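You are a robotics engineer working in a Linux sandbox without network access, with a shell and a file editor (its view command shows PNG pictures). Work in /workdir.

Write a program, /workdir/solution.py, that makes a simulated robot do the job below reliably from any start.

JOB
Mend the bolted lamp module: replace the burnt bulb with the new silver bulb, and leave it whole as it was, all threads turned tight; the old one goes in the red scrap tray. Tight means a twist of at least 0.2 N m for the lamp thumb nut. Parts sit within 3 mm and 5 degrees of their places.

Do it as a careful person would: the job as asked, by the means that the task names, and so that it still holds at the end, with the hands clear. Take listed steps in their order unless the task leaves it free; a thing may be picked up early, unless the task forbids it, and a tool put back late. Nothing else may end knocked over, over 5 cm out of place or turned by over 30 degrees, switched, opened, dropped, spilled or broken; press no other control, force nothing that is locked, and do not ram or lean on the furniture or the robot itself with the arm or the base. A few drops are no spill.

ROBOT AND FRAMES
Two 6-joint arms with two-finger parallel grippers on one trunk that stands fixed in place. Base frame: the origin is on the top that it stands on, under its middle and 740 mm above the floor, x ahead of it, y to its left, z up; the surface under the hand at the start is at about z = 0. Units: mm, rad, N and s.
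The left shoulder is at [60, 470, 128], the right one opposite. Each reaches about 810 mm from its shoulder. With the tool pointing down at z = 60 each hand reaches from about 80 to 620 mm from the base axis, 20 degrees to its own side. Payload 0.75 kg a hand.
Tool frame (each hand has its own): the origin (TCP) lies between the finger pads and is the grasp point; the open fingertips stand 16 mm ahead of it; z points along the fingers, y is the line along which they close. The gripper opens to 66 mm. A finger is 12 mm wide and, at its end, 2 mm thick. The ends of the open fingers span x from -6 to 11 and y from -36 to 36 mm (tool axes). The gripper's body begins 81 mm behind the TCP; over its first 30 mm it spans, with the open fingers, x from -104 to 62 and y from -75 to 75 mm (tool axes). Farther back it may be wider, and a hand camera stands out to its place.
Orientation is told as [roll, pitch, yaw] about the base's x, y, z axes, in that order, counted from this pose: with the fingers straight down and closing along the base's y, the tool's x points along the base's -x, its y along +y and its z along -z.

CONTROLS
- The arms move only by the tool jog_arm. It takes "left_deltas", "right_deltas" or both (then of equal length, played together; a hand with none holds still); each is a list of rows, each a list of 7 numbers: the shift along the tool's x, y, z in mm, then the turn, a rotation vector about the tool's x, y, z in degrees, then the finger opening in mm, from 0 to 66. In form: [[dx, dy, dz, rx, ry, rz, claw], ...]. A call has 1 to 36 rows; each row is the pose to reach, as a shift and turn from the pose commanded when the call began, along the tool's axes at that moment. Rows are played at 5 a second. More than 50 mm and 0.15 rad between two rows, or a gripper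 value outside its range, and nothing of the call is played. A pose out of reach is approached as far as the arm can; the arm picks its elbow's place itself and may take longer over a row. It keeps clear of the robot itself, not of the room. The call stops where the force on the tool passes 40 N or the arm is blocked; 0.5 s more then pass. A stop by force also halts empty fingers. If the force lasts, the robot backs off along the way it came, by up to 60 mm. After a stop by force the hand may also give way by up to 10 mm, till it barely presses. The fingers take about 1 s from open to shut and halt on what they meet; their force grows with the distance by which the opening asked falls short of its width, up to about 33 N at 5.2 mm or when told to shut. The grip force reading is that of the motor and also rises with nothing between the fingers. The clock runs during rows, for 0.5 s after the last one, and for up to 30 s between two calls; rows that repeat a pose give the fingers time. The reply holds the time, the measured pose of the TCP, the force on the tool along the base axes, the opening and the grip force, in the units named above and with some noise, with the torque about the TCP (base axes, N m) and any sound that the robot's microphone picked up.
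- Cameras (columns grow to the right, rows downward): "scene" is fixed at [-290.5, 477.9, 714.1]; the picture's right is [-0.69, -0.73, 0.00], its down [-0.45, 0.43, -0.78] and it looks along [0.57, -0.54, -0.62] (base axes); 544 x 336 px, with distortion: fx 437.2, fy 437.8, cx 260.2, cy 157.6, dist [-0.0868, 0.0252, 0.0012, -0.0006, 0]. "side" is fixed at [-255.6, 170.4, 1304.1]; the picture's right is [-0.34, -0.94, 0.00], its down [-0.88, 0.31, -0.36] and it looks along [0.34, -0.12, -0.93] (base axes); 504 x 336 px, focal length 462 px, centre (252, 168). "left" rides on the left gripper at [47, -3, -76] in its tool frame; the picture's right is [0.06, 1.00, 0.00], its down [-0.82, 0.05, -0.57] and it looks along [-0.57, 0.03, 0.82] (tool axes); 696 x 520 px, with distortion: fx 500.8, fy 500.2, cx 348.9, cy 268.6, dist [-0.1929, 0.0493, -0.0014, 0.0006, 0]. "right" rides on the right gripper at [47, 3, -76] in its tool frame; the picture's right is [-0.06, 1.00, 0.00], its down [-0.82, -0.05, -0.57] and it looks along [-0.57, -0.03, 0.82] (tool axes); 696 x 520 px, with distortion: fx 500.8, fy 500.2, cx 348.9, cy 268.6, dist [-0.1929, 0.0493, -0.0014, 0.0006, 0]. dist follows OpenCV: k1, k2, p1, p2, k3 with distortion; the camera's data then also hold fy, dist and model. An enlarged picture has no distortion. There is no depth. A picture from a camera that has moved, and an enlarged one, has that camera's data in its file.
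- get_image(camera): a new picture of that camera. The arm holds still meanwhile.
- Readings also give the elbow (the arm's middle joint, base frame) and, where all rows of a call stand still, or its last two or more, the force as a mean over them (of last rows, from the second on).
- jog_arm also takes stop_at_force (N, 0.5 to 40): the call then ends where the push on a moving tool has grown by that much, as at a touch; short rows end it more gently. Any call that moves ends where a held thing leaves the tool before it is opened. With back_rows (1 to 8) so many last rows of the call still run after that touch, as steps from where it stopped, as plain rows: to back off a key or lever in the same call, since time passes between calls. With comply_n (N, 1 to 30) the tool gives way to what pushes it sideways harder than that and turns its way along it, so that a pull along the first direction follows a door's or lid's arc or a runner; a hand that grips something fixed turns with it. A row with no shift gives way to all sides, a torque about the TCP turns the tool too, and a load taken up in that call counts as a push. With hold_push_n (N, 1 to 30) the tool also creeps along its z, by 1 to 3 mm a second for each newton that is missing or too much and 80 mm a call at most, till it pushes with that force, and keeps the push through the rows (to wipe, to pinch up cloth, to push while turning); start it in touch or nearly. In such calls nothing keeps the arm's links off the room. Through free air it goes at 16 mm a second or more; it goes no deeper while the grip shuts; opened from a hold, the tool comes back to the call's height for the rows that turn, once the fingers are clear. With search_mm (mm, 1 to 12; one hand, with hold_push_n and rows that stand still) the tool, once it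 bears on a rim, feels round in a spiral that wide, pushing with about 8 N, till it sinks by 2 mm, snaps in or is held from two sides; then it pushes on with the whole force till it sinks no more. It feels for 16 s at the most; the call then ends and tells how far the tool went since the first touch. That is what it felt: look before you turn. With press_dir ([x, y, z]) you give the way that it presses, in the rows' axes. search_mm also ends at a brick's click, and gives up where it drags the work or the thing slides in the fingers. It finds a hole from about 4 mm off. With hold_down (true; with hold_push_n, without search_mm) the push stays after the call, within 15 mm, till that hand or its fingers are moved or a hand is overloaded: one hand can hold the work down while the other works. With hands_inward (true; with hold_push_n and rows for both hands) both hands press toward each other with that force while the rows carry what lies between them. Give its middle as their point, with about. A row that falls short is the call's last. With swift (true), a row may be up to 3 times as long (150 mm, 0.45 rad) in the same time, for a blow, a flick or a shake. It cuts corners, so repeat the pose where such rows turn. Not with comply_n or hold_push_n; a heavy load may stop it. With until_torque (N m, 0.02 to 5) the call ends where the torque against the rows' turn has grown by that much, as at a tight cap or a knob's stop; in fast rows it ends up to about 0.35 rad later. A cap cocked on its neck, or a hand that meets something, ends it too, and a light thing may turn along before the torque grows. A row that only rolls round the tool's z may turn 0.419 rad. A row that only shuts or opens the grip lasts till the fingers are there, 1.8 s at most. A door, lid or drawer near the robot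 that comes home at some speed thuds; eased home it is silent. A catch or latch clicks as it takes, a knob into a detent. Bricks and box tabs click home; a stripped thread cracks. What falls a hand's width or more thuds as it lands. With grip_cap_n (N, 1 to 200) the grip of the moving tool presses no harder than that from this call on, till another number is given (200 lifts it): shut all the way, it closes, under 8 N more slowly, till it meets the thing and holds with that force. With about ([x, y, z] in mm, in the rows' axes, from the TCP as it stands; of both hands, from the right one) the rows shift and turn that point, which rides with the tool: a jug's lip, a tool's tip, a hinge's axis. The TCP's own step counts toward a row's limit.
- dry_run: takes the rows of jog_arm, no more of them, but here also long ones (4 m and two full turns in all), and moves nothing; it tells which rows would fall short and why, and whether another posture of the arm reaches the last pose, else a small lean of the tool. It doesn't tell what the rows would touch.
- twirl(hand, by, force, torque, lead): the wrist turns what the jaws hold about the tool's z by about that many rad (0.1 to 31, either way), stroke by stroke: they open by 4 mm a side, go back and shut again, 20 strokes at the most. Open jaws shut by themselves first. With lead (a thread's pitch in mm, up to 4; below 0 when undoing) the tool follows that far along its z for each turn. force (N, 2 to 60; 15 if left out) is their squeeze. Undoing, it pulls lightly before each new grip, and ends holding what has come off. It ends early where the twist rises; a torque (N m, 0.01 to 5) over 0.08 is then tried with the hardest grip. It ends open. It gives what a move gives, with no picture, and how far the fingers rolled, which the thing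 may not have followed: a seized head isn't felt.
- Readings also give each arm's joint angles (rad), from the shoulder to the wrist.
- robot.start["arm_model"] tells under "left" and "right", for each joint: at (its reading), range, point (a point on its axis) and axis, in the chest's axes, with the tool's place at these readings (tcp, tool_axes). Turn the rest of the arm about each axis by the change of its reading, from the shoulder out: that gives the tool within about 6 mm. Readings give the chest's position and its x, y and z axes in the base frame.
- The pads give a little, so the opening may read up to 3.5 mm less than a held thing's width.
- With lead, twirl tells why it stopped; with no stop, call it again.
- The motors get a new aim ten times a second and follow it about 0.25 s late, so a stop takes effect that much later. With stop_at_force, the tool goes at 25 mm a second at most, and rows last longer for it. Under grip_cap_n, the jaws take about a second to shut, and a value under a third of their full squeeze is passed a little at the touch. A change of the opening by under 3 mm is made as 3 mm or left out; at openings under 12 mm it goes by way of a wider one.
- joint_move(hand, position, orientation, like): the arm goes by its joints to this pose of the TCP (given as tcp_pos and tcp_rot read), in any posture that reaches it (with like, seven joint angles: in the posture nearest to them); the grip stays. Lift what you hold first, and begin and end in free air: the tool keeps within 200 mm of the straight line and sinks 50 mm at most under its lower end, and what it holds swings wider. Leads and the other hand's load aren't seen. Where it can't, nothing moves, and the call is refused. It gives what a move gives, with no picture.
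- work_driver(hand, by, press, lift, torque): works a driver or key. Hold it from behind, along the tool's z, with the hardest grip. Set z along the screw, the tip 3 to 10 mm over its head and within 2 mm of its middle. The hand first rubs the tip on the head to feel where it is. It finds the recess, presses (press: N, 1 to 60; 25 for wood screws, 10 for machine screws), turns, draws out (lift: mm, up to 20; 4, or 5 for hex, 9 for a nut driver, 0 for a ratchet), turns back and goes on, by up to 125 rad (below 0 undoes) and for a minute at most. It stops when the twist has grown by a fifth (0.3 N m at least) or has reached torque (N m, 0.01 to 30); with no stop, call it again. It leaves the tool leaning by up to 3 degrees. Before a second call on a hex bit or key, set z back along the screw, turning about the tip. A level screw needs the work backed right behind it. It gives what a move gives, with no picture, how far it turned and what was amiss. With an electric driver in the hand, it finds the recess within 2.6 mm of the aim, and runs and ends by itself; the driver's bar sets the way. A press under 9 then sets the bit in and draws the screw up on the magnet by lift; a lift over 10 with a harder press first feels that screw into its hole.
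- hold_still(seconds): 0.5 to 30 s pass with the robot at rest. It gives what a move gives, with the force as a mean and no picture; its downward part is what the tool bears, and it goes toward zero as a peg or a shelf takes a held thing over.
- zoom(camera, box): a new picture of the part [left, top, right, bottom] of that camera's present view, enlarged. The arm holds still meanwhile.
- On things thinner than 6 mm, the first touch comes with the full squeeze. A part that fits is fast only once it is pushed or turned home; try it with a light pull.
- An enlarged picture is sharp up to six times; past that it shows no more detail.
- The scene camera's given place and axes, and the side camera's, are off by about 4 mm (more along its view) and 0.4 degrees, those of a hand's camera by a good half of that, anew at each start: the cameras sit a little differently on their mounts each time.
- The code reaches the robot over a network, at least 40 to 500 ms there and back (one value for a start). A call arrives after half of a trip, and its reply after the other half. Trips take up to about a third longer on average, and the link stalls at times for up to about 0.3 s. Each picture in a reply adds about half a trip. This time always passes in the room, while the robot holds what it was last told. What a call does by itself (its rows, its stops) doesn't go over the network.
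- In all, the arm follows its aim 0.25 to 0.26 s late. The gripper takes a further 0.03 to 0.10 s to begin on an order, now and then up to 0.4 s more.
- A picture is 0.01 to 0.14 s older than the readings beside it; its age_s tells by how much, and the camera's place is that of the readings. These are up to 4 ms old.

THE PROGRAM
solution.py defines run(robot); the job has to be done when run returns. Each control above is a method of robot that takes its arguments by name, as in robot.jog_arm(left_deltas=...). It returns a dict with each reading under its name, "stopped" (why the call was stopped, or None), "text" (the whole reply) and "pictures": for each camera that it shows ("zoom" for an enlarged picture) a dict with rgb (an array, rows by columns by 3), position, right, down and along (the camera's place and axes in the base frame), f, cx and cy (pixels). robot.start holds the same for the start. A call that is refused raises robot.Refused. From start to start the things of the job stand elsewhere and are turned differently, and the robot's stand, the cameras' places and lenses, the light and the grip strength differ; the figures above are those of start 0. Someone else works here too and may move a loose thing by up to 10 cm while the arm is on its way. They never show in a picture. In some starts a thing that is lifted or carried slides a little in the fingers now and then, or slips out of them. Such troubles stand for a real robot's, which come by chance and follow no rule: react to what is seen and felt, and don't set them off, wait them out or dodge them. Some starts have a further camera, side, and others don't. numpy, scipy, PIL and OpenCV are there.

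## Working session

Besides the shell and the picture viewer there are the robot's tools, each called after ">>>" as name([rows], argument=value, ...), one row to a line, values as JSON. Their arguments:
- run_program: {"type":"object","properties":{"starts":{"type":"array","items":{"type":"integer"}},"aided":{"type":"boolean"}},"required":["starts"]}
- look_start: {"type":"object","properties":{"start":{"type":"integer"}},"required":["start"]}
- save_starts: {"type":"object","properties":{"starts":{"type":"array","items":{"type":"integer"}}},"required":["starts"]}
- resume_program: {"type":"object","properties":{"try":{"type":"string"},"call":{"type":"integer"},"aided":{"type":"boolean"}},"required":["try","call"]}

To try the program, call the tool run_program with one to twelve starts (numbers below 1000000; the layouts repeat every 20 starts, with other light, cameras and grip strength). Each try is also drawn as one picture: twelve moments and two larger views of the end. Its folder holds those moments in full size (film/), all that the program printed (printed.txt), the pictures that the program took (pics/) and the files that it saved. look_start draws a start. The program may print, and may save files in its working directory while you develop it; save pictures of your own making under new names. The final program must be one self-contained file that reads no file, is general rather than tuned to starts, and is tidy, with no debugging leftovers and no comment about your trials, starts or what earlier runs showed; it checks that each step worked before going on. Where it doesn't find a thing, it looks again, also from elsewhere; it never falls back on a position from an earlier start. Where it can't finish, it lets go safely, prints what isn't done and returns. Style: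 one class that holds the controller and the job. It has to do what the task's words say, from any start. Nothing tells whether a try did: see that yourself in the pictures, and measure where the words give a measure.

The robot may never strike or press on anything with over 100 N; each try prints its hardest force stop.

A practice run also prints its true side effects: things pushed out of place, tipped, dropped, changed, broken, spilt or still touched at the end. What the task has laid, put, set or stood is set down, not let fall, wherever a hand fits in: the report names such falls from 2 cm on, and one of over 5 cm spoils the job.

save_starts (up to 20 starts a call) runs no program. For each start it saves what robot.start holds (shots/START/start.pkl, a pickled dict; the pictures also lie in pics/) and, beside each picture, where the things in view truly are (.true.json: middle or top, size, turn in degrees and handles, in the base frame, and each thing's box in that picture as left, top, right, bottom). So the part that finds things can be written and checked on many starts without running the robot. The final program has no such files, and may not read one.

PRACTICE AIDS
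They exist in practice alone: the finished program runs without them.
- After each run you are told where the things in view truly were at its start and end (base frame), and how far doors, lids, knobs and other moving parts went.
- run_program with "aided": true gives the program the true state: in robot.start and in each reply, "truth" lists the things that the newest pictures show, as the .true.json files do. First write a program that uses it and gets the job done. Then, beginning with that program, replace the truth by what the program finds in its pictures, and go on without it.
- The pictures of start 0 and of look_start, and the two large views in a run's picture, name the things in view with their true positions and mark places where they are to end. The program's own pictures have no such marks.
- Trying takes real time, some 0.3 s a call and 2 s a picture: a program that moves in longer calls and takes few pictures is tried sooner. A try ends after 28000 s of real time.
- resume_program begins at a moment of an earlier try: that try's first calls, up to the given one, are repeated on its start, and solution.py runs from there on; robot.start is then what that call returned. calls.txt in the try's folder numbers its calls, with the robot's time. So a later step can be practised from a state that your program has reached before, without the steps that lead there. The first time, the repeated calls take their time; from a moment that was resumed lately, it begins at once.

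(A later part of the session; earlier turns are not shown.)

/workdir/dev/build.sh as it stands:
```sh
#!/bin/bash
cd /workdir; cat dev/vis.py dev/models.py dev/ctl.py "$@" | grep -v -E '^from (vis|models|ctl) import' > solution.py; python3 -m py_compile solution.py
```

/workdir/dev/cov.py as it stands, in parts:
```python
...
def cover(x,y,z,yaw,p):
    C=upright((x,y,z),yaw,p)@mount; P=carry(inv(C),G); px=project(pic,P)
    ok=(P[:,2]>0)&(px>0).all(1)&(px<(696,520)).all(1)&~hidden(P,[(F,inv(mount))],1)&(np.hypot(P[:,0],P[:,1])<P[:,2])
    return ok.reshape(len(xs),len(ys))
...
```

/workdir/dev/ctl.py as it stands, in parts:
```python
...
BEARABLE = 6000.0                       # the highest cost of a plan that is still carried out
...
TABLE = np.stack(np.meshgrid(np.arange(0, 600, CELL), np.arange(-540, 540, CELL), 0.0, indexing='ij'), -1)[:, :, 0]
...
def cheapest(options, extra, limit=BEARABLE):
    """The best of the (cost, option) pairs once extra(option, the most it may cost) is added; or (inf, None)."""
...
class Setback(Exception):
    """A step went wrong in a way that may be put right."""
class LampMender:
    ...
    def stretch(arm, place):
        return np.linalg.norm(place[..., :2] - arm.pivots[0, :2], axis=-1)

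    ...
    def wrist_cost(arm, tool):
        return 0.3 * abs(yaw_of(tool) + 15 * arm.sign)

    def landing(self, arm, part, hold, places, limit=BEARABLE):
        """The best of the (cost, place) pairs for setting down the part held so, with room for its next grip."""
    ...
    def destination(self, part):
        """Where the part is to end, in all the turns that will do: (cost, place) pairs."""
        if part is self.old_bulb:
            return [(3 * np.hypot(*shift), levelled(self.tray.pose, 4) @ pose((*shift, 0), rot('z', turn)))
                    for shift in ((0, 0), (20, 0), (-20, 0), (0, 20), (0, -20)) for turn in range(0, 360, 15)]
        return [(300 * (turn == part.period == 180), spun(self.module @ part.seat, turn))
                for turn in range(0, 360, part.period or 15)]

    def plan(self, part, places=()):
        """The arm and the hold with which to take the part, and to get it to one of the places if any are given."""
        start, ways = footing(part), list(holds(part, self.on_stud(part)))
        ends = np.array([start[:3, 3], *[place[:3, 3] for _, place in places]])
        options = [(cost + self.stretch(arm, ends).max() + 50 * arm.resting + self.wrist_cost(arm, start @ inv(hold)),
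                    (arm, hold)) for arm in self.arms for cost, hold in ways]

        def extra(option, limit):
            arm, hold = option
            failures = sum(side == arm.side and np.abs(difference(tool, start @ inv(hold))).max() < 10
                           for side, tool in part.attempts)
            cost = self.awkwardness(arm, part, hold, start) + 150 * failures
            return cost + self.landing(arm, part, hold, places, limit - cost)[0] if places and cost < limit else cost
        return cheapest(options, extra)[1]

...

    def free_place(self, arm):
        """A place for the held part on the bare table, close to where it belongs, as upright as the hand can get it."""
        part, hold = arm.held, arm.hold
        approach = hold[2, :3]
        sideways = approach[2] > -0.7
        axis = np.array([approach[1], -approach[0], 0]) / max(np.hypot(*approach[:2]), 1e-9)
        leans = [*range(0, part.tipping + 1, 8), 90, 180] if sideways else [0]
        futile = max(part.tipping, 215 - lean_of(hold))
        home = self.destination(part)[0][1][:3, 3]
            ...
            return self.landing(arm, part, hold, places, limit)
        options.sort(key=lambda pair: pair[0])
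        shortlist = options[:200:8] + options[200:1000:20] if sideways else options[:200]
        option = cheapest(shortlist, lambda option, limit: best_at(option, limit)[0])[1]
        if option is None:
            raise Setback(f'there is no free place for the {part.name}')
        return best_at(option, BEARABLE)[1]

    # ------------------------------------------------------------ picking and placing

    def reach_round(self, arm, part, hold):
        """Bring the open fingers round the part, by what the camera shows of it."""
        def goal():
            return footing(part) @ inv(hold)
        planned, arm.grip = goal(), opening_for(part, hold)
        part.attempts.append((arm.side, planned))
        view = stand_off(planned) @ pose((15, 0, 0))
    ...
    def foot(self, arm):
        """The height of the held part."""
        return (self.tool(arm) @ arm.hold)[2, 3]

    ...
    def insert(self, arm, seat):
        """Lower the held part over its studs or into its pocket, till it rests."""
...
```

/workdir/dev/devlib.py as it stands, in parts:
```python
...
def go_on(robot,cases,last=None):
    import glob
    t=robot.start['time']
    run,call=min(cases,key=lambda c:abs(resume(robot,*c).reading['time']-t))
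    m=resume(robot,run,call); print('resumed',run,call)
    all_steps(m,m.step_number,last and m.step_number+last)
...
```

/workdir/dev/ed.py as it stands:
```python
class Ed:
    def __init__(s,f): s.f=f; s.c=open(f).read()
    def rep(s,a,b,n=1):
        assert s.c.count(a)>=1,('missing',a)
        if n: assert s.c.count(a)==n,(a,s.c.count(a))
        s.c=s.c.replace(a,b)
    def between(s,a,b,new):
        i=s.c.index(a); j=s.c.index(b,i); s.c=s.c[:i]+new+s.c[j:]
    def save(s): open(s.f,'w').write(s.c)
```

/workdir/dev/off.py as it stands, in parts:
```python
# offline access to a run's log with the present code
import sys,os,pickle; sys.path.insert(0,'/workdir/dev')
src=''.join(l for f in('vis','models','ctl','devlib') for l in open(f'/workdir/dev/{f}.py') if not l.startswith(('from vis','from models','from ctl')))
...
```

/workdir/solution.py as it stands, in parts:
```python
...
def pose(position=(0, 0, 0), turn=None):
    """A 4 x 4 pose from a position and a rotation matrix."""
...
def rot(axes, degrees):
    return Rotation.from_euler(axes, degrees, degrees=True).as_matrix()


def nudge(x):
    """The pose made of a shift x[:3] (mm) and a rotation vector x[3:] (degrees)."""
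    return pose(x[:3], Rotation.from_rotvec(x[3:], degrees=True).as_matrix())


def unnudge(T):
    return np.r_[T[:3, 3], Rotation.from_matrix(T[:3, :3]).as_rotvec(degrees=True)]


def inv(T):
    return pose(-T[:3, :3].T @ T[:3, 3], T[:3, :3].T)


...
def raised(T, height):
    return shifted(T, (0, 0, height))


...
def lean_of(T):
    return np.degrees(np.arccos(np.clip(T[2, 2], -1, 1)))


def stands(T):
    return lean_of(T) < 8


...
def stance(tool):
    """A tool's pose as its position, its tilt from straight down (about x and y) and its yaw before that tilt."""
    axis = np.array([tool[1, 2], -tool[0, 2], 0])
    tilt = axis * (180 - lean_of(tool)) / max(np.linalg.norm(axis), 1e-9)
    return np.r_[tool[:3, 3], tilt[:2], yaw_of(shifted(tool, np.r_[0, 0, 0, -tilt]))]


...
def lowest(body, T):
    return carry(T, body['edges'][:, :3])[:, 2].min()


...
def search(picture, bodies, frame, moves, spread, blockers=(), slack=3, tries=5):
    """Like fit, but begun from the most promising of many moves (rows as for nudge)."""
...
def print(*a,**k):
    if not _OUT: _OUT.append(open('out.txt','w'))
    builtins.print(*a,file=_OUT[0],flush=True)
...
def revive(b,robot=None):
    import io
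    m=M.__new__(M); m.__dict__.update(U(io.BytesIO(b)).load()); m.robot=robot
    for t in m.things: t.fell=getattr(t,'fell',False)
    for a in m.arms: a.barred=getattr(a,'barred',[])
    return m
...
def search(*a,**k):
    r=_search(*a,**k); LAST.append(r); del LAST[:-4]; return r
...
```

```bash
cd /workdir && cat > /tmp/p3.py <<'EOF'
import sys; sys.path.insert(0,'/workdir/dev')
from ed import Ed
e=Ed('/workdir/dev/ctl.py')
e.between('''    def free_place(self, arm):''','''    # ------------------------------------------------------------ picking and placing''','''    def free_spots(self, arm, part, turning):
        """Where the arm may set the part on the bare table, the best first: (cost, (spot, the yaw it needs, if any)).

        Near its destination is good, and so is ample room, above all where it is to be turned on its foot.
        """
        home, spots, options = self.destination(part)[0][1][:3, 3], TABLE[::3, ::3], []
        strain = np.maximum(self.stretch(self.arms[int(home[1] < 0)], spots) - 480, 0)
        remoteness = np.linalg.norm(spots - home, axis=2) + 3 * strain
        for yaw in [None] * (turning or part.period != 180) + [0, 90] * (part.period == 180):
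            room = self.room(part, yaw)[::3, ::3]
            tightness = 12 * np.maximum(90 - room, 0) if turning else 5 * np.maximum(45 - room, 0)
            cost = remoteness + tightness + 1000 * (turning and yaw is not None) + 100 * np.maximum(12 - room, 0)
            usable = (room > 5) & (spots[..., 0] > 95) & (self.stretch(arm, spots) < 680)
            options += [(c, (spot, yaw)) for c, spot in zip(cost[usable], spots[usable])]
        return sorted(options, key=lambda pair: pair[0])

    def free_place(self, arm):
        """A place for the held part on the bare table, close to where it belongs, as upright as the hand can get it."""
        part, hold = arm.held, arm.hold
        approach = hold[2, :3]
        turning = bool(approach[2] > -0.7)
        axis = np.array([approach[1], -approach[0], 0]) / max(np.hypot(*approach[:2]), 1e-9)
        leans = [*range(0, part.tipping + 1, 8), 90, 180] if turning else [0]
        futile = max(part.tipping, 215 - lean_of(hold))

        def best_at(option, limit):
            spot, yaw = option
            places = []
            for lean in leans:
                leaning = nudge(np.r_[0, 0, 0, -lean * axis])
                leaning = raised(leaning, -lowest(part.body, leaning))
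                turns = range(0, 360, 15) if yaw is None else (yaw, yaw + 180)
                cost = 10 * lean + 600 * (lean > part.tipping) + 1500 * (lean > futile)
                places += [(cost, pose(spot, rot('z', turn)) @ leaning) for turn in turns]
            return self.landing(arm, part, hold, places, limit)
        options = self.free_spots(arm, part, turning)
        ranks = np.unique(np.int32(np.linspace(0, 1, 70 if turning else 300, endpoint=False) ** 2 * len(options)))
        shortlist = [options[rank] for rank in ranks if options]
        option = cheapest(shortlist, lambda option, limit: best_at(option, limit)[0], 2 * BEARABLE)[1]
        if option is None:
            raise Setback(f'there is no free place for the {part.name}')
        return best_at(option, 2 * BEARABLE)[1]

''')
e.rep('''        ends = np.array([start[:3, 3], *[place[:3, 3] for _, place in places]])
        options = [(cost + self.stretch(arm, ends).max() + 50 * arm.resting + self.wrist_cost(arm, start @ inv(hold)),
                    (arm, hold)) for arm in self.arms for cost, hold in ways]
''','''        ends, options = np.array([start[:3, 3], *[place[:3, 3] for _, place in places]]), []
        for arm in self.arms:
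            cramped = not places and len(self.free_spots(arm, part, not stands(start))) < 12
            effort = self.stretch(arm, ends).max() + 50 * arm.resting + 1000 * cramped
            options += [(cost + effort + self.wrist_cost(arm, start @ inv(hold)), (arm, hold)) for cost, hold in ways]
''')
e.save()
EOF
python3 /tmp/p3.py && dev/build.sh && awk 'length>120' solution.py
cat > dev/t31.py <<'EOF'
# parking plans for all recorded layouts, from the state after the survey
from off import *
import glob,re,time
import off; off.print=lambda *a,**k:None
np.set_printoptions(precision=0,suppress=True)
import builtins
done={}
for d in sorted(glob.glob('/workdir/runs/03[1-9]_start*')+glob.glob('/workdir/runs/02[5-9]_start*'),reverse=True):
    lay=int(d.split('start')[1])%20
    cks=sorted(glob.glob(d+'/ck_*.pkl'),key=lambda s:int(re.search(r'ck_(\d+)',s).group(1)))
    if not cks or lay in done or int(re.search(r'ck_(\d+)',cks[0]).group(1))>60: continue
    done[lay]=cks[0]
for lay in sorted(done):
    m=revive(open(done[lay],'rb').read()); s=f'{lay:2d} {m.module[:2,3]} '; t=time.process_time()
    for part in m.cover[::-1]:
        n=[len(m.free_spots(a,part,False)) for a in m.arms]
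        arm,hold=m.plan(part); arm.held,arm.hold=part,hold
        for a in m.arms: a.resting=a is not arm
        place=m.free_place(arm); arm.held=None; part.pose=place
        s+=f'{arm.side[0]}{place[:2,3]}'+(f'{n}' if part.period else '')+' '
    builtins.print(s,round(time.process_time()-t,1),flush=True)
m=revive(open('/workdir/runs/039_start625/ck_375.pkl','rb').read()); a=m.arms[0]
P=m.free_place(a); builtins.print(unnudge(P),lean_of(P),stance(P@inv(a.hold)))
a.held=None; m.clamp.pose=P; r=m.plan(m.clamp); builtins.print(r and (r[0].side,180-lean_of(r[1])))
m=revive(open('/workdir/runs/039_start625/ck_365.pkl','rb').read()); r=m.plan(m.clamp); builtins.print(r and (r[0].side,180-lean_of(r[1])))
EOF
cd dev && python3 t31.py
```

```text
 0 [252.  59.] r[144.   0.] l[132.  96.] l[312. 252.][942, 808] l[360.  96.] l[360. 156.] l[252. 348.][655, 769]  19.7
 1 [251.  40.] r[ 288. -108.] l[132.  84.] l[132. -12.][668, 509] l[192. -72.] l[288. 180.] l[264. 300.][561, 425]  19.6
 2 [162. 110.] l[120. 252.] l[132. -24.] l[240. 372.][259, 832] l[264. 216.] l[252.  48.] l[216. -24.][176, 820]  19.1
 3 [251.  -5.] l[252. 144.] r[ 252. -156.] r[132. -12.][1260, 440] l[324. 132.] r[ 180. -144.] r[ 120. -204.][1065, 274]  19.4
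 4 [154.  10.] l[276.  48.] r[ 156. -132.] r[276. -12.][783, 672] l[240. 144.] r[ 240. -120.] r[ 300. -108.][619, 517]  18.4
 5 [160. 111.] l[120. 264.] l[132. -24.] l[252. 348.][255, 800] l[264. 192.] l[252. 120.] l[192. -48.][121, 795]  18.2
 6 [244.  77.] l[132.  24.] l[240. 228.] l[144. 252.][855, 820] l[132.  96.] l[348. 132.] l[336. 240.][604, 750]  20.2
 7 [252.  14.] l[228. 156.] r[ 252. -132.] r[132.   0.][1236, 662] l[300. 156.] r[ 324. -120.] r[348. -12.][1054, 516]  17.7
 8 [199.  78.] l[204. 228.] l[132. 228.] l[204. 300.][314, 771] l[108.  36.] l[264. 216.] l[ 96. 156.][193, 764]  17.9
 9 [165.  65.] l[204. 216.] l[264. 108.] l[168. 300.][615, 498] l[264. 180.] l[264.  48.] l[324. 324.][404, 492]  18.0
10 [198.  44.] r[108.   0.] l[180. 192.] l[312.  72.][839, 592] l[108. 168.] l[120. 228.] l[204. 288.][689, 493]  17.7
11 [247. -46.] r[132.   0.] r[ 252. -192.] r[ 132. -108.][1148, 494] r[360. -96.] r[ 324. -180.] r[ 156. -216.][1019, 312]  18.3
12 [211. 150.] l[204. 300.] l[156.   0.] l[108. 144.][229, 895] l[120. 276.] l[216.  12.] l[276. 312.][148, 849]  17.1
13 [109.  52.] l[108. 216.] l[216.  24.] l[312. 252.][813, 386] l[216.  84.] l[192.  60.] l[264. 348.][516, 385]  16.5
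14 [146. 114.] l[144. 264.] l[264. 120.] l[264. 216.][474, 1145] l[192. 240.] l[264.  36.] l[168. -36.][400, 1107]  16.3
16 [308.  19.] l[264. 168.] r[ 312. -132.] r[144.   0.][1298, 909] l[204. 132.] r[ 240. -120.] r[132.  96.][990, 602]  15.9
17 [134.  88.] l[252. 132.] l[252.  48.] l[300. 240.][683, 567] l[192. 312.] l[228.  84.] l[300. 336.][379, 566]  18.7
18 [254. 153.] l[372. 192.] l[204.  12.] l[132. 168.][791, 1196] l[348. 276.] l[360.  96.] l[348. 360.][535, 1054]  16.3
19 [294.  42.] l[180.  84.] l[180.  12.] l[384. 192.][1011, 758] l[192. 156.] l[120.  36.] l[348. 288.][810, 691]  18.4
[ 288.  252.   17. -180.   -2.   -0.] 180.0 [288. 255.  26. -16.  -0.  91.]
('left', np.float64(129.99999999999997))
('left', np.float64(164.99999999999997))
```

```bash
cd /workdir && cat > /tmp/p4.py <<'EOF'
import sys; sys.path.insert(0,'/workdir/dev')
from ed import Ed
e=Ed('/workdir/dev/ctl.py')
e.rep('''            cramped = not places and len(self.free_spots(arm, part, not stands(start))) < 12
            effort = self.stretch(arm, ends).max() + 50 * arm.resting + 1000 * cramped
''','''            effort = self.stretch(arm, ends).max() + 50 * arm.resting + (0 if places else self.cramp(arm, part))
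''')
e.rep('''    def free_place(self, arm):''','''    def cramp(self, arm, part):
        """A cost for the arm having few good spots to set the part on."""
        costs = [cost for cost, _ in self.free_spots(arm, part, not stands(part.pose))]
        return np.clip(min(costs[10:], default=np.inf) - 700, 0, 2000)

    def free_place(self, arm):''')
e.save()
EOF
python3 /tmp/p4.py && dev/build.sh && awk 'length>120' solution.py; cd dev && sed -i 's/n=\[len(m.free_spots(a,part,False)) for a in m.arms\]/n=[int(m.cramp(a,part)) for a in m.arms] if part.period else 0/' t31.py && python3 t31.py | cut -c1-170; cat > e24.py <<'EOF'
@guarded
def run(robot):
    go_on(robot,[('039_start625',365)],1)
EOF
cd .. && dev/build.sh dev/devlib.py dev/e24.py
```

```text
 0 [252.  59.] r[144.   0.] l[132.  96.] l[312. 252.][0, 0] l[360.  96.] l[360. 156.] l[252. 348.][0, 0]  14.8
 1 [251.  40.] r[ 288. -108.] l[132.  84.] l[132. -12.][0, 0] l[192. -72.] l[288. 180.] l[264. 300.][0, 0]  14.3
 2 [162. 110.] l[120. 252.] l[132. -24.] l[240. 372.][0, 0] l[264. 216.] l[252.  48.] l[216. -24.][0, 0]  16.8
 3 [251.  -5.] l[252. 144.] r[ 252. -156.] r[132. -12.][0, 0] l[324. 132.] r[ 180. -144.] r[ 120. -204.][0, 0]  12.8
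 4 [154.  10.] l[276.  48.] r[ 156. -132.] r[276. -12.][0, 0] l[240. 144.] r[ 240. -120.] r[ 300. -108.][0, 0]  14.8
 5 [160. 111.] l[120. 264.] l[132. -24.] l[252. 348.][0, 53] l[264. 192.] l[252. 120.] l[192. -48.][0, 148]  15.6
 6 [244.  77.] l[132.  24.] l[240. 228.] l[144. 252.][0, 0] l[132.  96.] l[348. 132.] l[336. 240.][0, 0]  15.5
 7 [252.  14.] l[228. 156.] r[ 252. -132.] r[132.   0.][0, 0] l[300. 156.] r[ 324. -120.] r[348. -12.][0, 0]  15.3
 8 [199.  78.] l[204. 228.] l[132. 228.] l[204. 300.][0, 0] l[108.  36.] l[264. 216.] l[ 96. 156.][0, 0]  15.5
 9 [165.  65.] l[204. 216.] l[264. 108.] l[168. 300.][0, 0] l[264. 180.] l[264.  48.] l[324. 324.][0, 0]  15.9
10 [198.  44.] r[108.   0.] l[180. 192.] l[312.  72.][0, 0] l[108. 168.] l[120. 228.] l[204. 288.][0, 0]  14.6
11 [247. -46.] r[132.   0.] r[ 252. -192.] r[ 132. -108.][0, 0] r[360. -96.] r[ 324. -180.] r[ 156. -216.][0, 0]  13.7
12 [211. 150.] l[204. 300.] l[156.   0.] l[108. 144.][0, 0] l[120. 276.] l[216.  12.] l[276. 312.][0, 0]  15.5
13 [109.  52.] l[108. 216.] l[216.  24.] l[312. 252.][0, 0] l[216.  84.] l[192.  60.] l[264. 348.][0, 0]  15.0
14 [146. 114.] l[144. 264.] l[264. 120.] l[264. 216.][0, 0] l[192. 240.] l[264.  36.] l[168. -36.][0, 0]  15.4
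16 [308.  19.] l[264. 168.] r[ 312. -132.] r[144.   0.][0, 0] l[204. 132.] r[ 240. -120.] r[132.  96.][0, 0]  15.0
17 [134.  88.] l[252. 132.] l[252.  48.] l[300. 240.][0, 0] l[192. 312.] l[228.  84.] l[300. 336.][0, 0]  14.6
18 [254. 153.] l[372. 192.] l[204.  12.] l[132. 168.][0, 0] l[348. 276.] l[360.  96.] l[348. 360.][0, 0]  15.6
19 [294.  42.] l[180.  84.] l[180.  12.] l[384. 192.][0, 0] l[192. 156.] l[120.  36.] l[348. 288.][0, 0]  15.3
[ 288.  252.   17. -180.   -2.   -0.] 180.0 [288. 255.  26. -16.  -0.  91.]
('left', np.float64(129.99999999999997))
('left', np.float64(164.99999999999997))
```

>>> resume_program(try="039_start625", call=365, aided=true)

```text
start 625: the program ran to its end; ended at 1736 s after 95 calls; force stops 0; side effects: none; picture: runs/040_start625/film.png
truly, at the start (base frame, mm): new silver bulb middle [196.0, 240.0, 28.0], turned 157.0 degrees; bulb clamp middle [150.0, 100.0, 39.0], turned -90.0 degrees; heat shield middle [150.0, 100.0, 72.0], turned -90.0 degrees; spacer sleeve middle [150.0, 58.0, 49.0], turned -90.0 degrees; lamp thumb nut middle [150.0, 142.0, 79.0], turned -90.0 degrees; lamp thumb nut middle [150.0, 58.0, 79.0], turned -90.0 degrees; burnt bulb middle [150.0, 100.0, 52.0], turned -90.0 degrees; red scrap tray top [170.0, -190.0, 4.0], turned -90.0 degrees; lamp module leaflet middle [389.0, 139.0, 133.0], turned -104.0 degrees; red scrap tray middle [170.0, -190.0, 18.0], turned -90.0 degrees
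truly, at the end (base frame, mm): new silver bulb middle [198.0, 247.0, 28.0], turned 157.0 degrees; bulb clamp middle [342.0, 415.0, 9.0], turned -179.0 degrees; heat shield middle [233.0, 341.0, 8.0], turned 2.0 degrees; spacer sleeve middle [275.0, 186.0, 16.0], turned 95.0 degrees; spacer sleeve middle [126.0, 312.0, 16.0], turned -174.0 degrees; lamp thumb nut middle [105.0, 252.0, 11.0], turned -31.0 degrees; lamp thumb nut middle [244.0, 110.0, 11.0], turned 153.0 degrees; burnt bulb middle [150.0, 100.0, 52.0], turned -90.0 degrees; red scrap tray top [170.0, -190.0, 4.0], turned -90.0 degrees; red scrap tray middle [170.0, -190.0, 18.0], turned -90.0 degrees; lamp module leaflet middle [389.0, 139.0, 133.0], turned -104.0 degrees
```

```bash
cd /workdir && grep -E '==|!!|reach|set_down|free_place|DONE' runs/040_start625/out.txt | cut -c1-150; dev/build.sh && cp solution.py dev/old/solution_041.py && for f in vis models ctl; do cp dev/$f.py dev/old/${f}_041.py; done; wc -l solution.py; grep -n -i -E 'truth|print\(|open\(|pickle|start [0-9]|trial|debug' solution.py
```

```text
== checkpoint put_aside bulb clamp call 365 t 937.1
 reach left bulb clamp [202.64 197.06  30.19   3.54  15.11 -40.36] pitch 165
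  free_place 1.0s [ 288.    252.     17.   -179.98   -2.86   -0.  ]
 set_down [288. 252.  17.] lean 180 [288.01 254.69  26.98 -16.01  -0.28  91.9 ]
   !! SETBACK the bulb clamp is not where it should be
== checkpoint RECOVER bulb clamp call 381 t 979.7
== checkpoint put_aside bulb clamp call 395 t 1194.7
 reach left bulb clamp [283.83 150.12  62.99 -39.32 -10.51 -12.98] pitch 75
   !! SETBACK the bulb clamp is not where it should be
== checkpoint RECOVER bulb clamp call 397 t 1231.2
== checkpoint put_aside bulb clamp call 415 t 1515.0
 reach left bulb clamp [290.6  253.86  26.87 -53.62  -2.99 -88.13] pitch 140
  free_place 0.8s [ 288.    252.     52.26   -0.31 -115.7   137.89]
  free_place 0.8s [ 288.    252.     52.2    -0.03 -115.7   137.89]
  free_place 0.7s [ 288.    252.     52.2     0.03 -115.7   137.89]
 set_down [288.  252.   52.2] lean 80 [287.98 255.89  55.7  -60.57  -0.05  90.28]
   !! SETBACK the bulb clamp is not where it should be
== checkpoint RECOVER bulb clamp call 435 t 1590.7
== checkpoint put_aside bulb clamp call 441 t 1665.6
 reach left bulb clamp [295.74 302.62  22.04  -8.     0.02 -90.12] pitch 8
  free_place 0.4s [360. 420.   0.  -0.  -0. -90.]
 set_down [360. 420.   0.] lean 0 [358.08 420.21  19.37  -0.64  -9.91   0.17]
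DONE 1736.0 460
1770 solution.py
1762:            print(f'Stopped because {error}. Not done: ' + '; '.join(deed for deed, *_ in left) + '.')
1766:            print('The lamp module is mended, and the burnt bulb is in the scrap tray.')
```

>>> run_program(starts=[700,701,702,703,704,705,706,707,708,709])

```text
start 700: the program ran to its end; ended at 1285 s after 689 calls; force stops 0; side effects: none; picture: runs/041_start700/film.png
truly, at the start (base frame, mm): new silver bulb middle [193.0, 210.0, 28.0], turned -50.0 degrees; bulb clamp middle [250.0, 50.0, 39.0], turned -90.0 degrees; heat shield middle [250.0, 50.0, 72.0], turned -90.0 degrees; spacer sleeve middle [250.0, 8.0, 49.0], turned -90.0 degrees; lamp thumb nut middle [250.0, 92.0, 79.0], turned -90.0 degrees; lamp thumb nut middle [250.0, 8.0, 79.0], turned -90.0 degrees; burnt bulb middle [250.0, 50.0, 52.0], turned -90.0 degrees; red scrap tray top [270.0, -240.0, 4.0], turned -90.0 degrees; lamp module leaflet middle [522.0, 135.0, 133.0], turned -89.0 degrees; red scrap tray middle [270.0, -240.0, 18.0], turned -90.0 degrees
truly, at the end (base frame, mm): new silver bulb middle [250.0, 50.0, 52.0], turned -90.0 degrees; bulb clamp middle [250.0, 50.0, 39.0], turned -90.0 degrees; heat shield middle [251.0, 49.0, 73.0], turned -90.0 degrees; spacer sleeve middle [250.0, 7.0, 49.0], turned -90.0 degrees; lamp thumb nut middle [250.0, 92.0, 79.0], turned -162.0 degrees; lamp thumb nut middle [250.0, 8.0, 79.0], turned -156.0 degrees; burnt bulb middle [269.0, -241.0, 32.0], turned -90.0 degrees; red scrap tray top [270.0, -240.0, 4.0], turned -90.0 degrees; red scrap tray middle [270.0, -240.0, 18.0], turned -90.0 degrees; lamp module leaflet middle [522.0, 135.0, 133.0],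 turned -89.0 degrees
The lamp module is mended, and the burnt bulb is in the scrap tray.

start 701: the program ran to its end; ended at 1345 s after 650 calls; force stops 0; side effects: none; picture: runs/041_start701/film.png
truly, at the start (base frame, mm): new silver bulb middle [183.0, 210.0, 28.0], turned -51.0 degrees; bulb clamp middle [250.0, 50.0, 39.0], turned -90.0 degrees; heat shield middle [250.0, 50.0, 72.0], turned -90.0 degrees; spacer sleeve middle [250.0, 92.0, 49.0], turned -90.0 degrees; spacer sleeve middle [250.0, 8.0, 49.0], turned -90.0 degrees; lamp thumb nut middle [250.0, 92.0, 79.0], turned -90.0 degrees; lamp thumb nut middle [250.0, 8.0, 79.0], turned -90.0 degrees; burnt bulb middle [250.0, 50.0, 52.0], turned -90.0 degrees; red scrap tray top [270.0, -240.0, 4.0], turned -90.0 degrees; lamp module leaflet middle [464.0, 72.0, 133.0], turned -81.0 degrees; red scrap tray middle [270.0, -240.0, 18.0], turned -90.0 degrees
truly, at the end (base frame, mm): new silver bulb middle [250.0, 50.0, 52.0], turned -90.0 degrees; bulb clamp middle [249.0, 50.0, 39.0], turned -90.0 degrees; heat shield middle [250.0, 50.0, 73.0], turned -90.0 degrees; spacer sleeve middle [250.0, 92.0, 49.0], turned -90.0 degrees; spacer sleeve middle [249.0, 8.0, 49.0], turned -91.0 degrees; lamp thumb nut middle [250.0, 92.0, 79.0], turned 19.0 degrees; lamp thumb nut middle [250.0, 8.0, 79.0], turned 37.0 degrees; burnt bulb middle [269.0, -240.0, 32.0], turned -90.0 degrees; red scrap tray top [270.0, -240.0, 4.0], turned -90.0 degrees; red scrap tray middle [270.0, -240.0, 18.0], turned -90.0 degrees; lamp module leaflet middle [464.0, 72.0, 133.0], turned -81.0 degrees
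The lamp module is mended, and the burnt bulb is in the scrap tray.

start 702: the program ran to its end; ended at 1365 s after 705 calls; force stops 0; side effects: none; picture: runs/041_start702/film.png
truly, at the start (base frame, mm): new silver bulb middle [197.0, 258.0, 28.0], turned -145.0 degrees; bulb clamp middle [150.0, 100.0, 39.0], turned -90.0 degrees; heat shield middle [150.0, 100.0, 72.0], turned -90.0 degrees; spacer sleeve middle [150.0, 58.0, 49.0], turned -90.0 degrees; lamp thumb nut middle [150.0, 142.0, 79.0], turned -90.0 degrees; lamp thumb nut middle [150.0, 58.0, 79.0], turned -90.0 degrees; burnt bulb middle [150.0, 100.0, 52.0], turned -90.0 degrees; red scrap tray top [170.0, -190.0, 4.0], turned -90.0 degrees; lamp module leaflet middle [387.0, 164.0, 133.0], turned -96.0 degrees; red scrap tray middle [170.0, -190.0, 18.0], turned -90.0 degrees
truly, at the end (base frame, mm): new silver bulb middle [150.0, 100.0, 52.0], turned 180.0 degrees; bulb clamp middle [150.0, 100.0, 39.0], turned -90.0 degrees; heat shield middle [151.0, 100.0, 73.0], turned -91.0 degrees; spacer sleeve middle [151.0, 58.0, 49.0], turned -90.0 degrees; lamp thumb nut middle [150.0, 142.0, 79.0], turned -23.0 degrees; lamp thumb nut middle [150.0, 58.0, 79.0], turned -19.0 degrees; burnt bulb middle [170.0, -188.0, 32.0], turned -120.0 degrees; red scrap tray top [170.0, -190.0, 4.0], turned -90.0 degrees; lamp module leaflet middle [387.0, 164.0, 133.0], turned -96.0 degrees; red scrap tray middle [170.0, -190.0, 18.0], turned -90.0 degrees
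The lamp module is mended, and the burnt bulb is in the scrap tray.

start 703: the program ran to its end; ended at 1646 s after 704 calls; force stops 0; side effects: none; picture: runs/041_start703/film.png
truly, at the start (base frame, mm): new silver bulb middle [128.0, 69.0, 28.0], turned -150.0 degrees; bulb clamp middle [250.0, -50.0, 39.0], turned -90.0 degrees; heat shield middle [250.0, -50.0, 72.0], turned -90.0 degrees; lamp thumb nut middle [250.0, -8.0, 79.0], turned -90.0 degrees; lamp thumb nut middle [250.0, -92.0, 79.0], turned -90.0 degrees; burnt bulb middle [250.0, -50.0, 52.0], turned -90.0 degrees; red scrap tray top [270.0, -340.0, 4.0], turned -90.0 degrees; lamp module leaflet middle [508.0, -76.0, 133.0], turned -106.0 degrees; red scrap tray middle [270.0, -340.0, 18.0], turned -90.0 degrees
truly, at the end (base frame, mm): new silver bulb middle [250.0, -50.0, 52.0], turned 180.0 degrees; bulb clamp middle [250.0, -50.0, 39.0], turned -90.0 degrees; heat shield middle [251.0, -50.0, 73.0], turned -90.0 degrees; lamp thumb nut middle [250.0, -8.0, 79.0], turned -21.0 degrees; lamp thumb nut middle [250.0, -92.0, 79.0], turned -38.0 degrees; burnt bulb middle [269.0, -342.0, 32.0], turned -89.0 degrees; red scrap tray top [270.0, -340.0, 4.0], turned -90.0 degrees; red scrap tray middle [270.0, -340.0, 18.0], turned -90.0 degrees
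The lamp module is mended, and the burnt bulb is in the scrap tray.

start 704: the program ran to its end; ended at 1436 s after 705 calls; force stops 0; side effects: none; picture: runs/041_start704/film.png
truly, at the start (base frame, mm): new silver bulb middle [159.0, 174.0, 28.0], turned 161.0 degrees; bulb clamp middle [150.0, 0.0, 39.0], turned -90.0 degrees; heat shield middle [150.0, 0.0, 72.0], turned -90.0 degrees; spacer sleeve middle [150.0, 42.0, 49.0], turned -90.0 degrees; lamp thumb nut middle [150.0, 42.0, 79.0], turned -90.0 degrees; lamp thumb nut middle [150.0, -42.0, 79.0], turned -90.0 degrees; burnt bulb middle [150.0, 0.0, 52.0], turned -90.0 degrees; red scrap tray top [170.0, -290.0, 4.0], turned -90.0 degrees; lamp module leaflet middle [446.0, 36.0, 133.0], turned -94.0 degrees; red scrap tray middle [170.0, -290.0, 18.0], turned -90.0 degrees
truly, at the end (base frame, mm): new silver bulb middle [150.0, 0.0, 52.0], turned 180.0 degrees; bulb clamp middle [151.0, 0.0, 39.0], turned -90.0 degrees; heat shield middle [151.0, 0.0, 73.0], turned -90.0 degrees; spacer sleeve middle [150.0, 42.0, 49.0], turned -90.0 degrees; lamp thumb nut middle [150.0, 42.0, 79.0], turned 19.0 degrees; lamp thumb nut middle [150.0, -42.0, 79.0], turned -1.0 degrees; burnt bulb middle [170.0, -292.0, 32.0], turned -90.0 degrees; red scrap tray top [170.0, -290.0, 4.0], turned -90.0 degrees; red scrap tray middle [170.0, -290.0, 18.0], turned -90.0 degrees; lamp module leaflet middle [446.0, 36.0, 133.0], turned -94.0 degrees
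The lamp module is mended, and the burnt bulb is in the scrap tray.

start 705: the program ran to its end; ended at 1391 s after 668 calls; force stops 0; side effects: none; picture: runs/041_start705/film.png
truly, at the start (base frame, mm): new silver bulb middle [196.0, 240.0, 28.0], turned 157.0 degrees; bulb clamp middle [150.0, 100.0, 39.0], turned -90.0 degrees; heat shield middle [150.0, 100.0, 72.0], turned -90.0 degrees; spacer sleeve middle [150.0, 58.0, 49.0], turned -90.0 degrees; lamp thumb nut middle [150.0, 142.0, 79.0], turned -90.0 degrees; lamp thumb nut middle [150.0, 58.0, 79.0], turned -90.0 degrees; burnt bulb middle [150.0, 100.0, 52.0], turned -90.0 degrees; red scrap tray top [170.0, -190.0, 4.0], turned -90.0 degrees; lamp module leaflet middle [389.0, 139.0, 133.0], turned -104.0 degrees; red scrap tray middle [170.0, -190.0, 18.0], turned -90.0 degrees
truly, at the end (base frame, mm): new silver bulb middle [150.0, 100.0, 52.0], turned 180.0 degrees; bulb clamp middle [150.0, 100.0, 39.0], turned -90.0 degrees; heat shield middle [151.0, 99.0, 73.0], turned -90.0 degrees; spacer sleeve middle [150.0, 57.0, 49.0], turned -91.0 degrees; lamp thumb nut middle [150.0, 142.0, 79.0], turned 2.0 degrees; lamp thumb nut middle [150.0, 58.0, 79.0], turned -5.0 degrees; burnt bulb middle [169.0, -190.0, 32.0], turned -120.0 degrees; red scrap tray top [170.0, -190.0, 4.0], turned -90.0 degrees; red scrap tray middle [170.0, -190.0, 18.0], turned -90.0 degrees; lamp module leaflet middle [389.0, 139.0, 133.0], turned -104.0 degrees
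The lamp module is mended, and the burnt bulb is in the scrap tray.

start 706: the program ran to its end; ended at 2503 s after 1055 calls; force stops 0; side effects: none; picture: runs/041_start706/film.png
truly, at the start (base frame, mm): new silver bulb middle [310.0, 301.0, 28.0], turned -90.0 degrees; bulb clamp middle [250.0, 50.0, 39.0], turned -90.0 degrees; heat shield middle [250.0, 50.0, 72.0], turned -90.0 degrees; spacer sleeve middle [250.0, 8.0, 49.0], turned -90.0 degrees; lamp thumb nut middle [250.0, 92.0, 79.0], turned -90.0 degrees; lamp thumb nut middle [250.0, 8.0, 79.0], turned -90.0 degrees; burnt bulb middle [250.0, 50.0, 52.0], turned -90.0 degrees; red scrap tray top [270.0, -240.0, 4.0], turned -90.0 degrees; lamp module leaflet middle [522.0, -22.0, 133.0], turned -87.0 degrees; red scrap tray middle [270.0, -240.0, 18.0], turned -90.0 degrees
truly, at the end (base frame, mm): new silver bulb middle [250.0, 50.0, 52.0], turned -90.0 degrees; bulb clamp middle [250.0, 50.0, 39.0], turned -91.0 degrees; heat shield middle [250.0, 50.0, 73.0], turned -91.0 degrees; spacer sleeve middle [249.0, 8.0, 49.0], turned -90.0 degrees; lamp thumb nut middle [250.0, 92.0, 79.0], turned -148.0 degrees; lamp thumb nut middle [250.0, 8.0, 79.0], turned -129.0 degrees; burnt bulb middle [270.0, -241.0, 32.0], turned -90.0 degrees; red scrap tray top [270.0, -240.0, 4.0], turned -90.0 degrees; red scrap tray middle [270.0, -240.0, 18.0], turned -90.0 degrees
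The lamp module is mended, and the burnt bulb is in the scrap tray.

start 707: the program ran to its end; ended at 2298 s after 1084 calls; force stops 0; side effects: none; picture: runs/041_start707/film.png
truly, at the start (base frame, mm): new silver bulb middle [369.0, 60.0, 28.0], turned -122.0 degrees; bulb clamp middle [250.0, 0.0, 39.0], turned -90.0 degrees; heat shield middle [250.0, 0.0, 72.0], turned -90.0 degrees; lamp thumb nut middle [250.0, 42.0, 79.0], turned -90.0 degrees; lamp thumb nut middle [250.0, -42.0, 79.0], turned -90.0 degrees; burnt bulb middle [250.0, 0.0, 52.0], turned -90.0 degrees; red scrap tray top [270.0, -290.0, 4.0], turned -90.0 degrees; red scrap tray middle [270.0, -290.0, 18.0], turned -90.0 degrees; lamp module leaflet middle [529.0, -66.0, 133.0], turned -87.0 degrees
truly, at the end (base frame, mm): new silver bulb middle [250.0, 0.0, 52.0], turned -90.0 degrees; bulb clamp middle [249.0, 0.0, 39.0], turned -90.0 degrees; heat shield middle [251.0, 0.0, 73.0], turned -90.0 degrees; lamp thumb nut middle [250.0, 42.0, 79.0], turned -136.0 degrees; lamp thumb nut middle [250.0, -42.0, 79.0], turned 6.0 degrees; burnt bulb middle [269.0, -290.0, 32.0], turned -90.0 degrees; red scrap tray top [270.0, -290.0, 4.0], turned -90.0 degrees; red scrap tray middle [270.0, -290.0, 18.0], turned -90.0 degrees
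The lamp module is mended, and the burnt bulb is in the scrap tray.

start 708: the program ran to its end; ended at 1394 s after 715 calls; force stops 0; side effects: none; picture: runs/041_start708/film.png
truly, at the start (base frame, mm): new silver bulb middle [165.0, -34.0, 28.0], turned 7.0 degrees; bulb clamp middle [200.0, 100.0, 39.0], turned -90.0 degrees; heat shield middle [200.0, 100.0, 72.0], turned -90.0 degrees; spacer sleeve middle [200.0, 58.0, 49.0], turned -90.0 degrees; lamp thumb nut middle [200.0, 142.0, 79.0], turned -90.0 degrees; lamp thumb nut middle [200.0, 58.0, 79.0], turned -90.0 degrees; burnt bulb middle [200.0, 100.0, 52.0], turned -90.0 degrees; red scrap tray top [220.0, -190.0, 4.0], turned -90.0 degrees; lamp module leaflet middle [412.0, 230.0, 133.0], turned -85.0 degrees; red scrap tray middle [220.0, -190.0, 18.0], turned -90.0 degrees
truly, at the end (base frame, mm): new silver bulb middle [200.0, 100.0, 52.0], turned 0.0 degrees; bulb clamp middle [200.0, 100.0, 39.0], turned -91.0 degrees; heat shield middle [199.0, 101.0, 73.0], turned -90.0 degrees; spacer sleeve middle [200.0, 58.0, 49.0], turned -90.0 degrees; lamp thumb nut middle [200.0, 142.0, 79.0], turned -154.0 degrees; lamp thumb nut middle [200.0, 58.0, 79.0], turned -26.0 degrees; burnt bulb middle [220.0, -188.0, 32.0], turned -119.0 degrees; red scrap tray top [220.0, -190.0, 4.0], turned -90.0 degrees; lamp module leaflet middle [412.0, 230.0, 133.0], turned -85.0 degrees; red scrap tray middle [220.0, -190.0, 18.0], turned -90.0 degrees
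The lamp module is mended, and the burnt bulb is in the scrap tray.

start 709: the program ran to its end; ended at 1712 s after 848 calls; force stops 0; side effects: none; picture: runs/041_start709/film.png
truly, at the start (base frame, mm): new silver bulb middle [91.0, 194.0, 28.0], turned -24.0 degrees; bulb clamp middle [150.0, 50.0, 39.0], turned -90.0 degrees; heat shield middle [150.0, 50.0, 72.0], turned -90.0 degrees; spacer sleeve middle [150.0, 8.0, 49.0], turned -90.0 degrees; lamp thumb nut middle [150.0, 92.0, 79.0], turned -90.0 degrees; lamp thumb nut middle [150.0, 8.0, 79.0], turned -90.0 degrees; burnt bulb middle [150.0, 50.0, 52.0], turned -90.0 degrees; red scrap tray top [170.0, -240.0, 4.0], turned -90.0 degrees; lamp module leaflet middle [384.0, 15.0, 133.0], turned -98.0 degrees; red scrap tray middle [170.0, -240.0, 18.0], turned -90.0 degrees
truly, at the end (base frame, mm): new silver bulb middle [150.0, 50.0, 52.0], turned 0.0 degrees; bulb clamp middle [151.0, 51.0, 39.0], turned -91.0 degrees; heat shield middle [151.0, 51.0, 73.0], turned -90.0 degrees; spacer sleeve middle [149.0, 7.0, 49.0], turned -90.0 degrees; lamp thumb nut middle [150.0, 92.0, 79.0], turned 8.0 degrees; lamp thumb nut middle [150.0, 8.0, 79.0], turned -22.0 degrees; burnt bulb middle [170.0, -242.0, 32.0], turned -90.0 degrees; red scrap tray top [170.0, -240.0, 4.0], turned -90.0 degrees; red scrap tray middle [170.0, -240.0, 18.0], turned -90.0 degrees; lamp module leaflet middle [384.0, 15.0, 133.0], turned -98.0 degrees
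The lamp module is mended, and the burnt bulb is in the scrap tray.
```

```bash
cd /workdir && cmp solution.py dev/old/solution_041.py && ls runs/041_start706 && ls runs/041_start706/pics | wc -l && head -5 runs/041_start706/calls.txt && for s in 700 701 702 703 704 705 706 707 708 709; do echo -n "$s pics $(ls runs/041_start$s/pics/*.png | wc -l) "; awk '{c[$4]++} END{for(k in c) printf "%s=%d ",k,c[k]; print ""}' runs/041_start$s/calls.txt; done; ls runs/041_start706/pics | head -8; cat dev/mont.py
```

```text
calls.txt
film
film.png
pics
printed.txt
solution.py
380
1 5.2 s jog_arm
2 9.2 s jog_arm
3 9.6 s get_image
4 29.8 s jog_arm
5 30.4 s get_image
700 pics 130 get_image=126 jog_arm=509 hold_still=54 
701 pics 129 get_image=125 jog_arm=482 hold_still=43 
702 pics 132 get_image=128 jog_arm=528 hold_still=49 
703 pics 143 get_image=139 jog_arm=508 hold_still=57 
704 pics 137 get_image=133 jog_arm=528 hold_still=44 
705 pics 132 get_image=128 jog_arm=492 hold_still=48 
706 pics 190 get_image=186 jog_arm=824 hold_still=45 
707 pics 185 get_image=181 jog_arm=853 hold_still=50 
708 pics 134 get_image=130 jog_arm=533 hold_still=52 
709 pics 154 get_image=150 jog_arm=643 hold_still=55 
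000_left.json
000_left.png
000_right.json
000_right.png
000_scene.json
000_scene.png
000_side.json
000_side.png
import sys, cv2, numpy as np
def mont(paths, out, cols=3, scale=1.0, label=True):
    ims=[cv2.imread(p) if isinstance(p,str) else p for p in paths]
    ims=[cv2.resize(i,None,fx=scale,fy=scale,interpolation=cv2.INTER_AREA if scale<1 else cv2.INTER_CUBIC) for i in ims]
    h=max(i.shape[0] for i in ims); w=max(i.shape[1] for i in ims)
    o=[]
    for p,i in zip(paths,ims):
        i=cv2.copyMakeBorder(i,0,h-i.shape[0],0,w-i.shape[1],cv2.BORDER_CONSTANT)
        if label and isinstance(p,str): cv2.putText(i,p.split('/')[-1][:-4],(4,16),0,0.5,(0,255,255),1)
        o.append(i)
    while len(o)%cols: o.append(np.zeros_like(o[0]))
    cv2.imwrite(out,np.vstack([np.hstack(o[k:k+cols]) for k in range(0,len(o),cols)]))
if __name__=='__main__':
    mont(sys.argv[4:],sys.argv[1],int(sys.argv[2]),float(sys.argv[3]))
```

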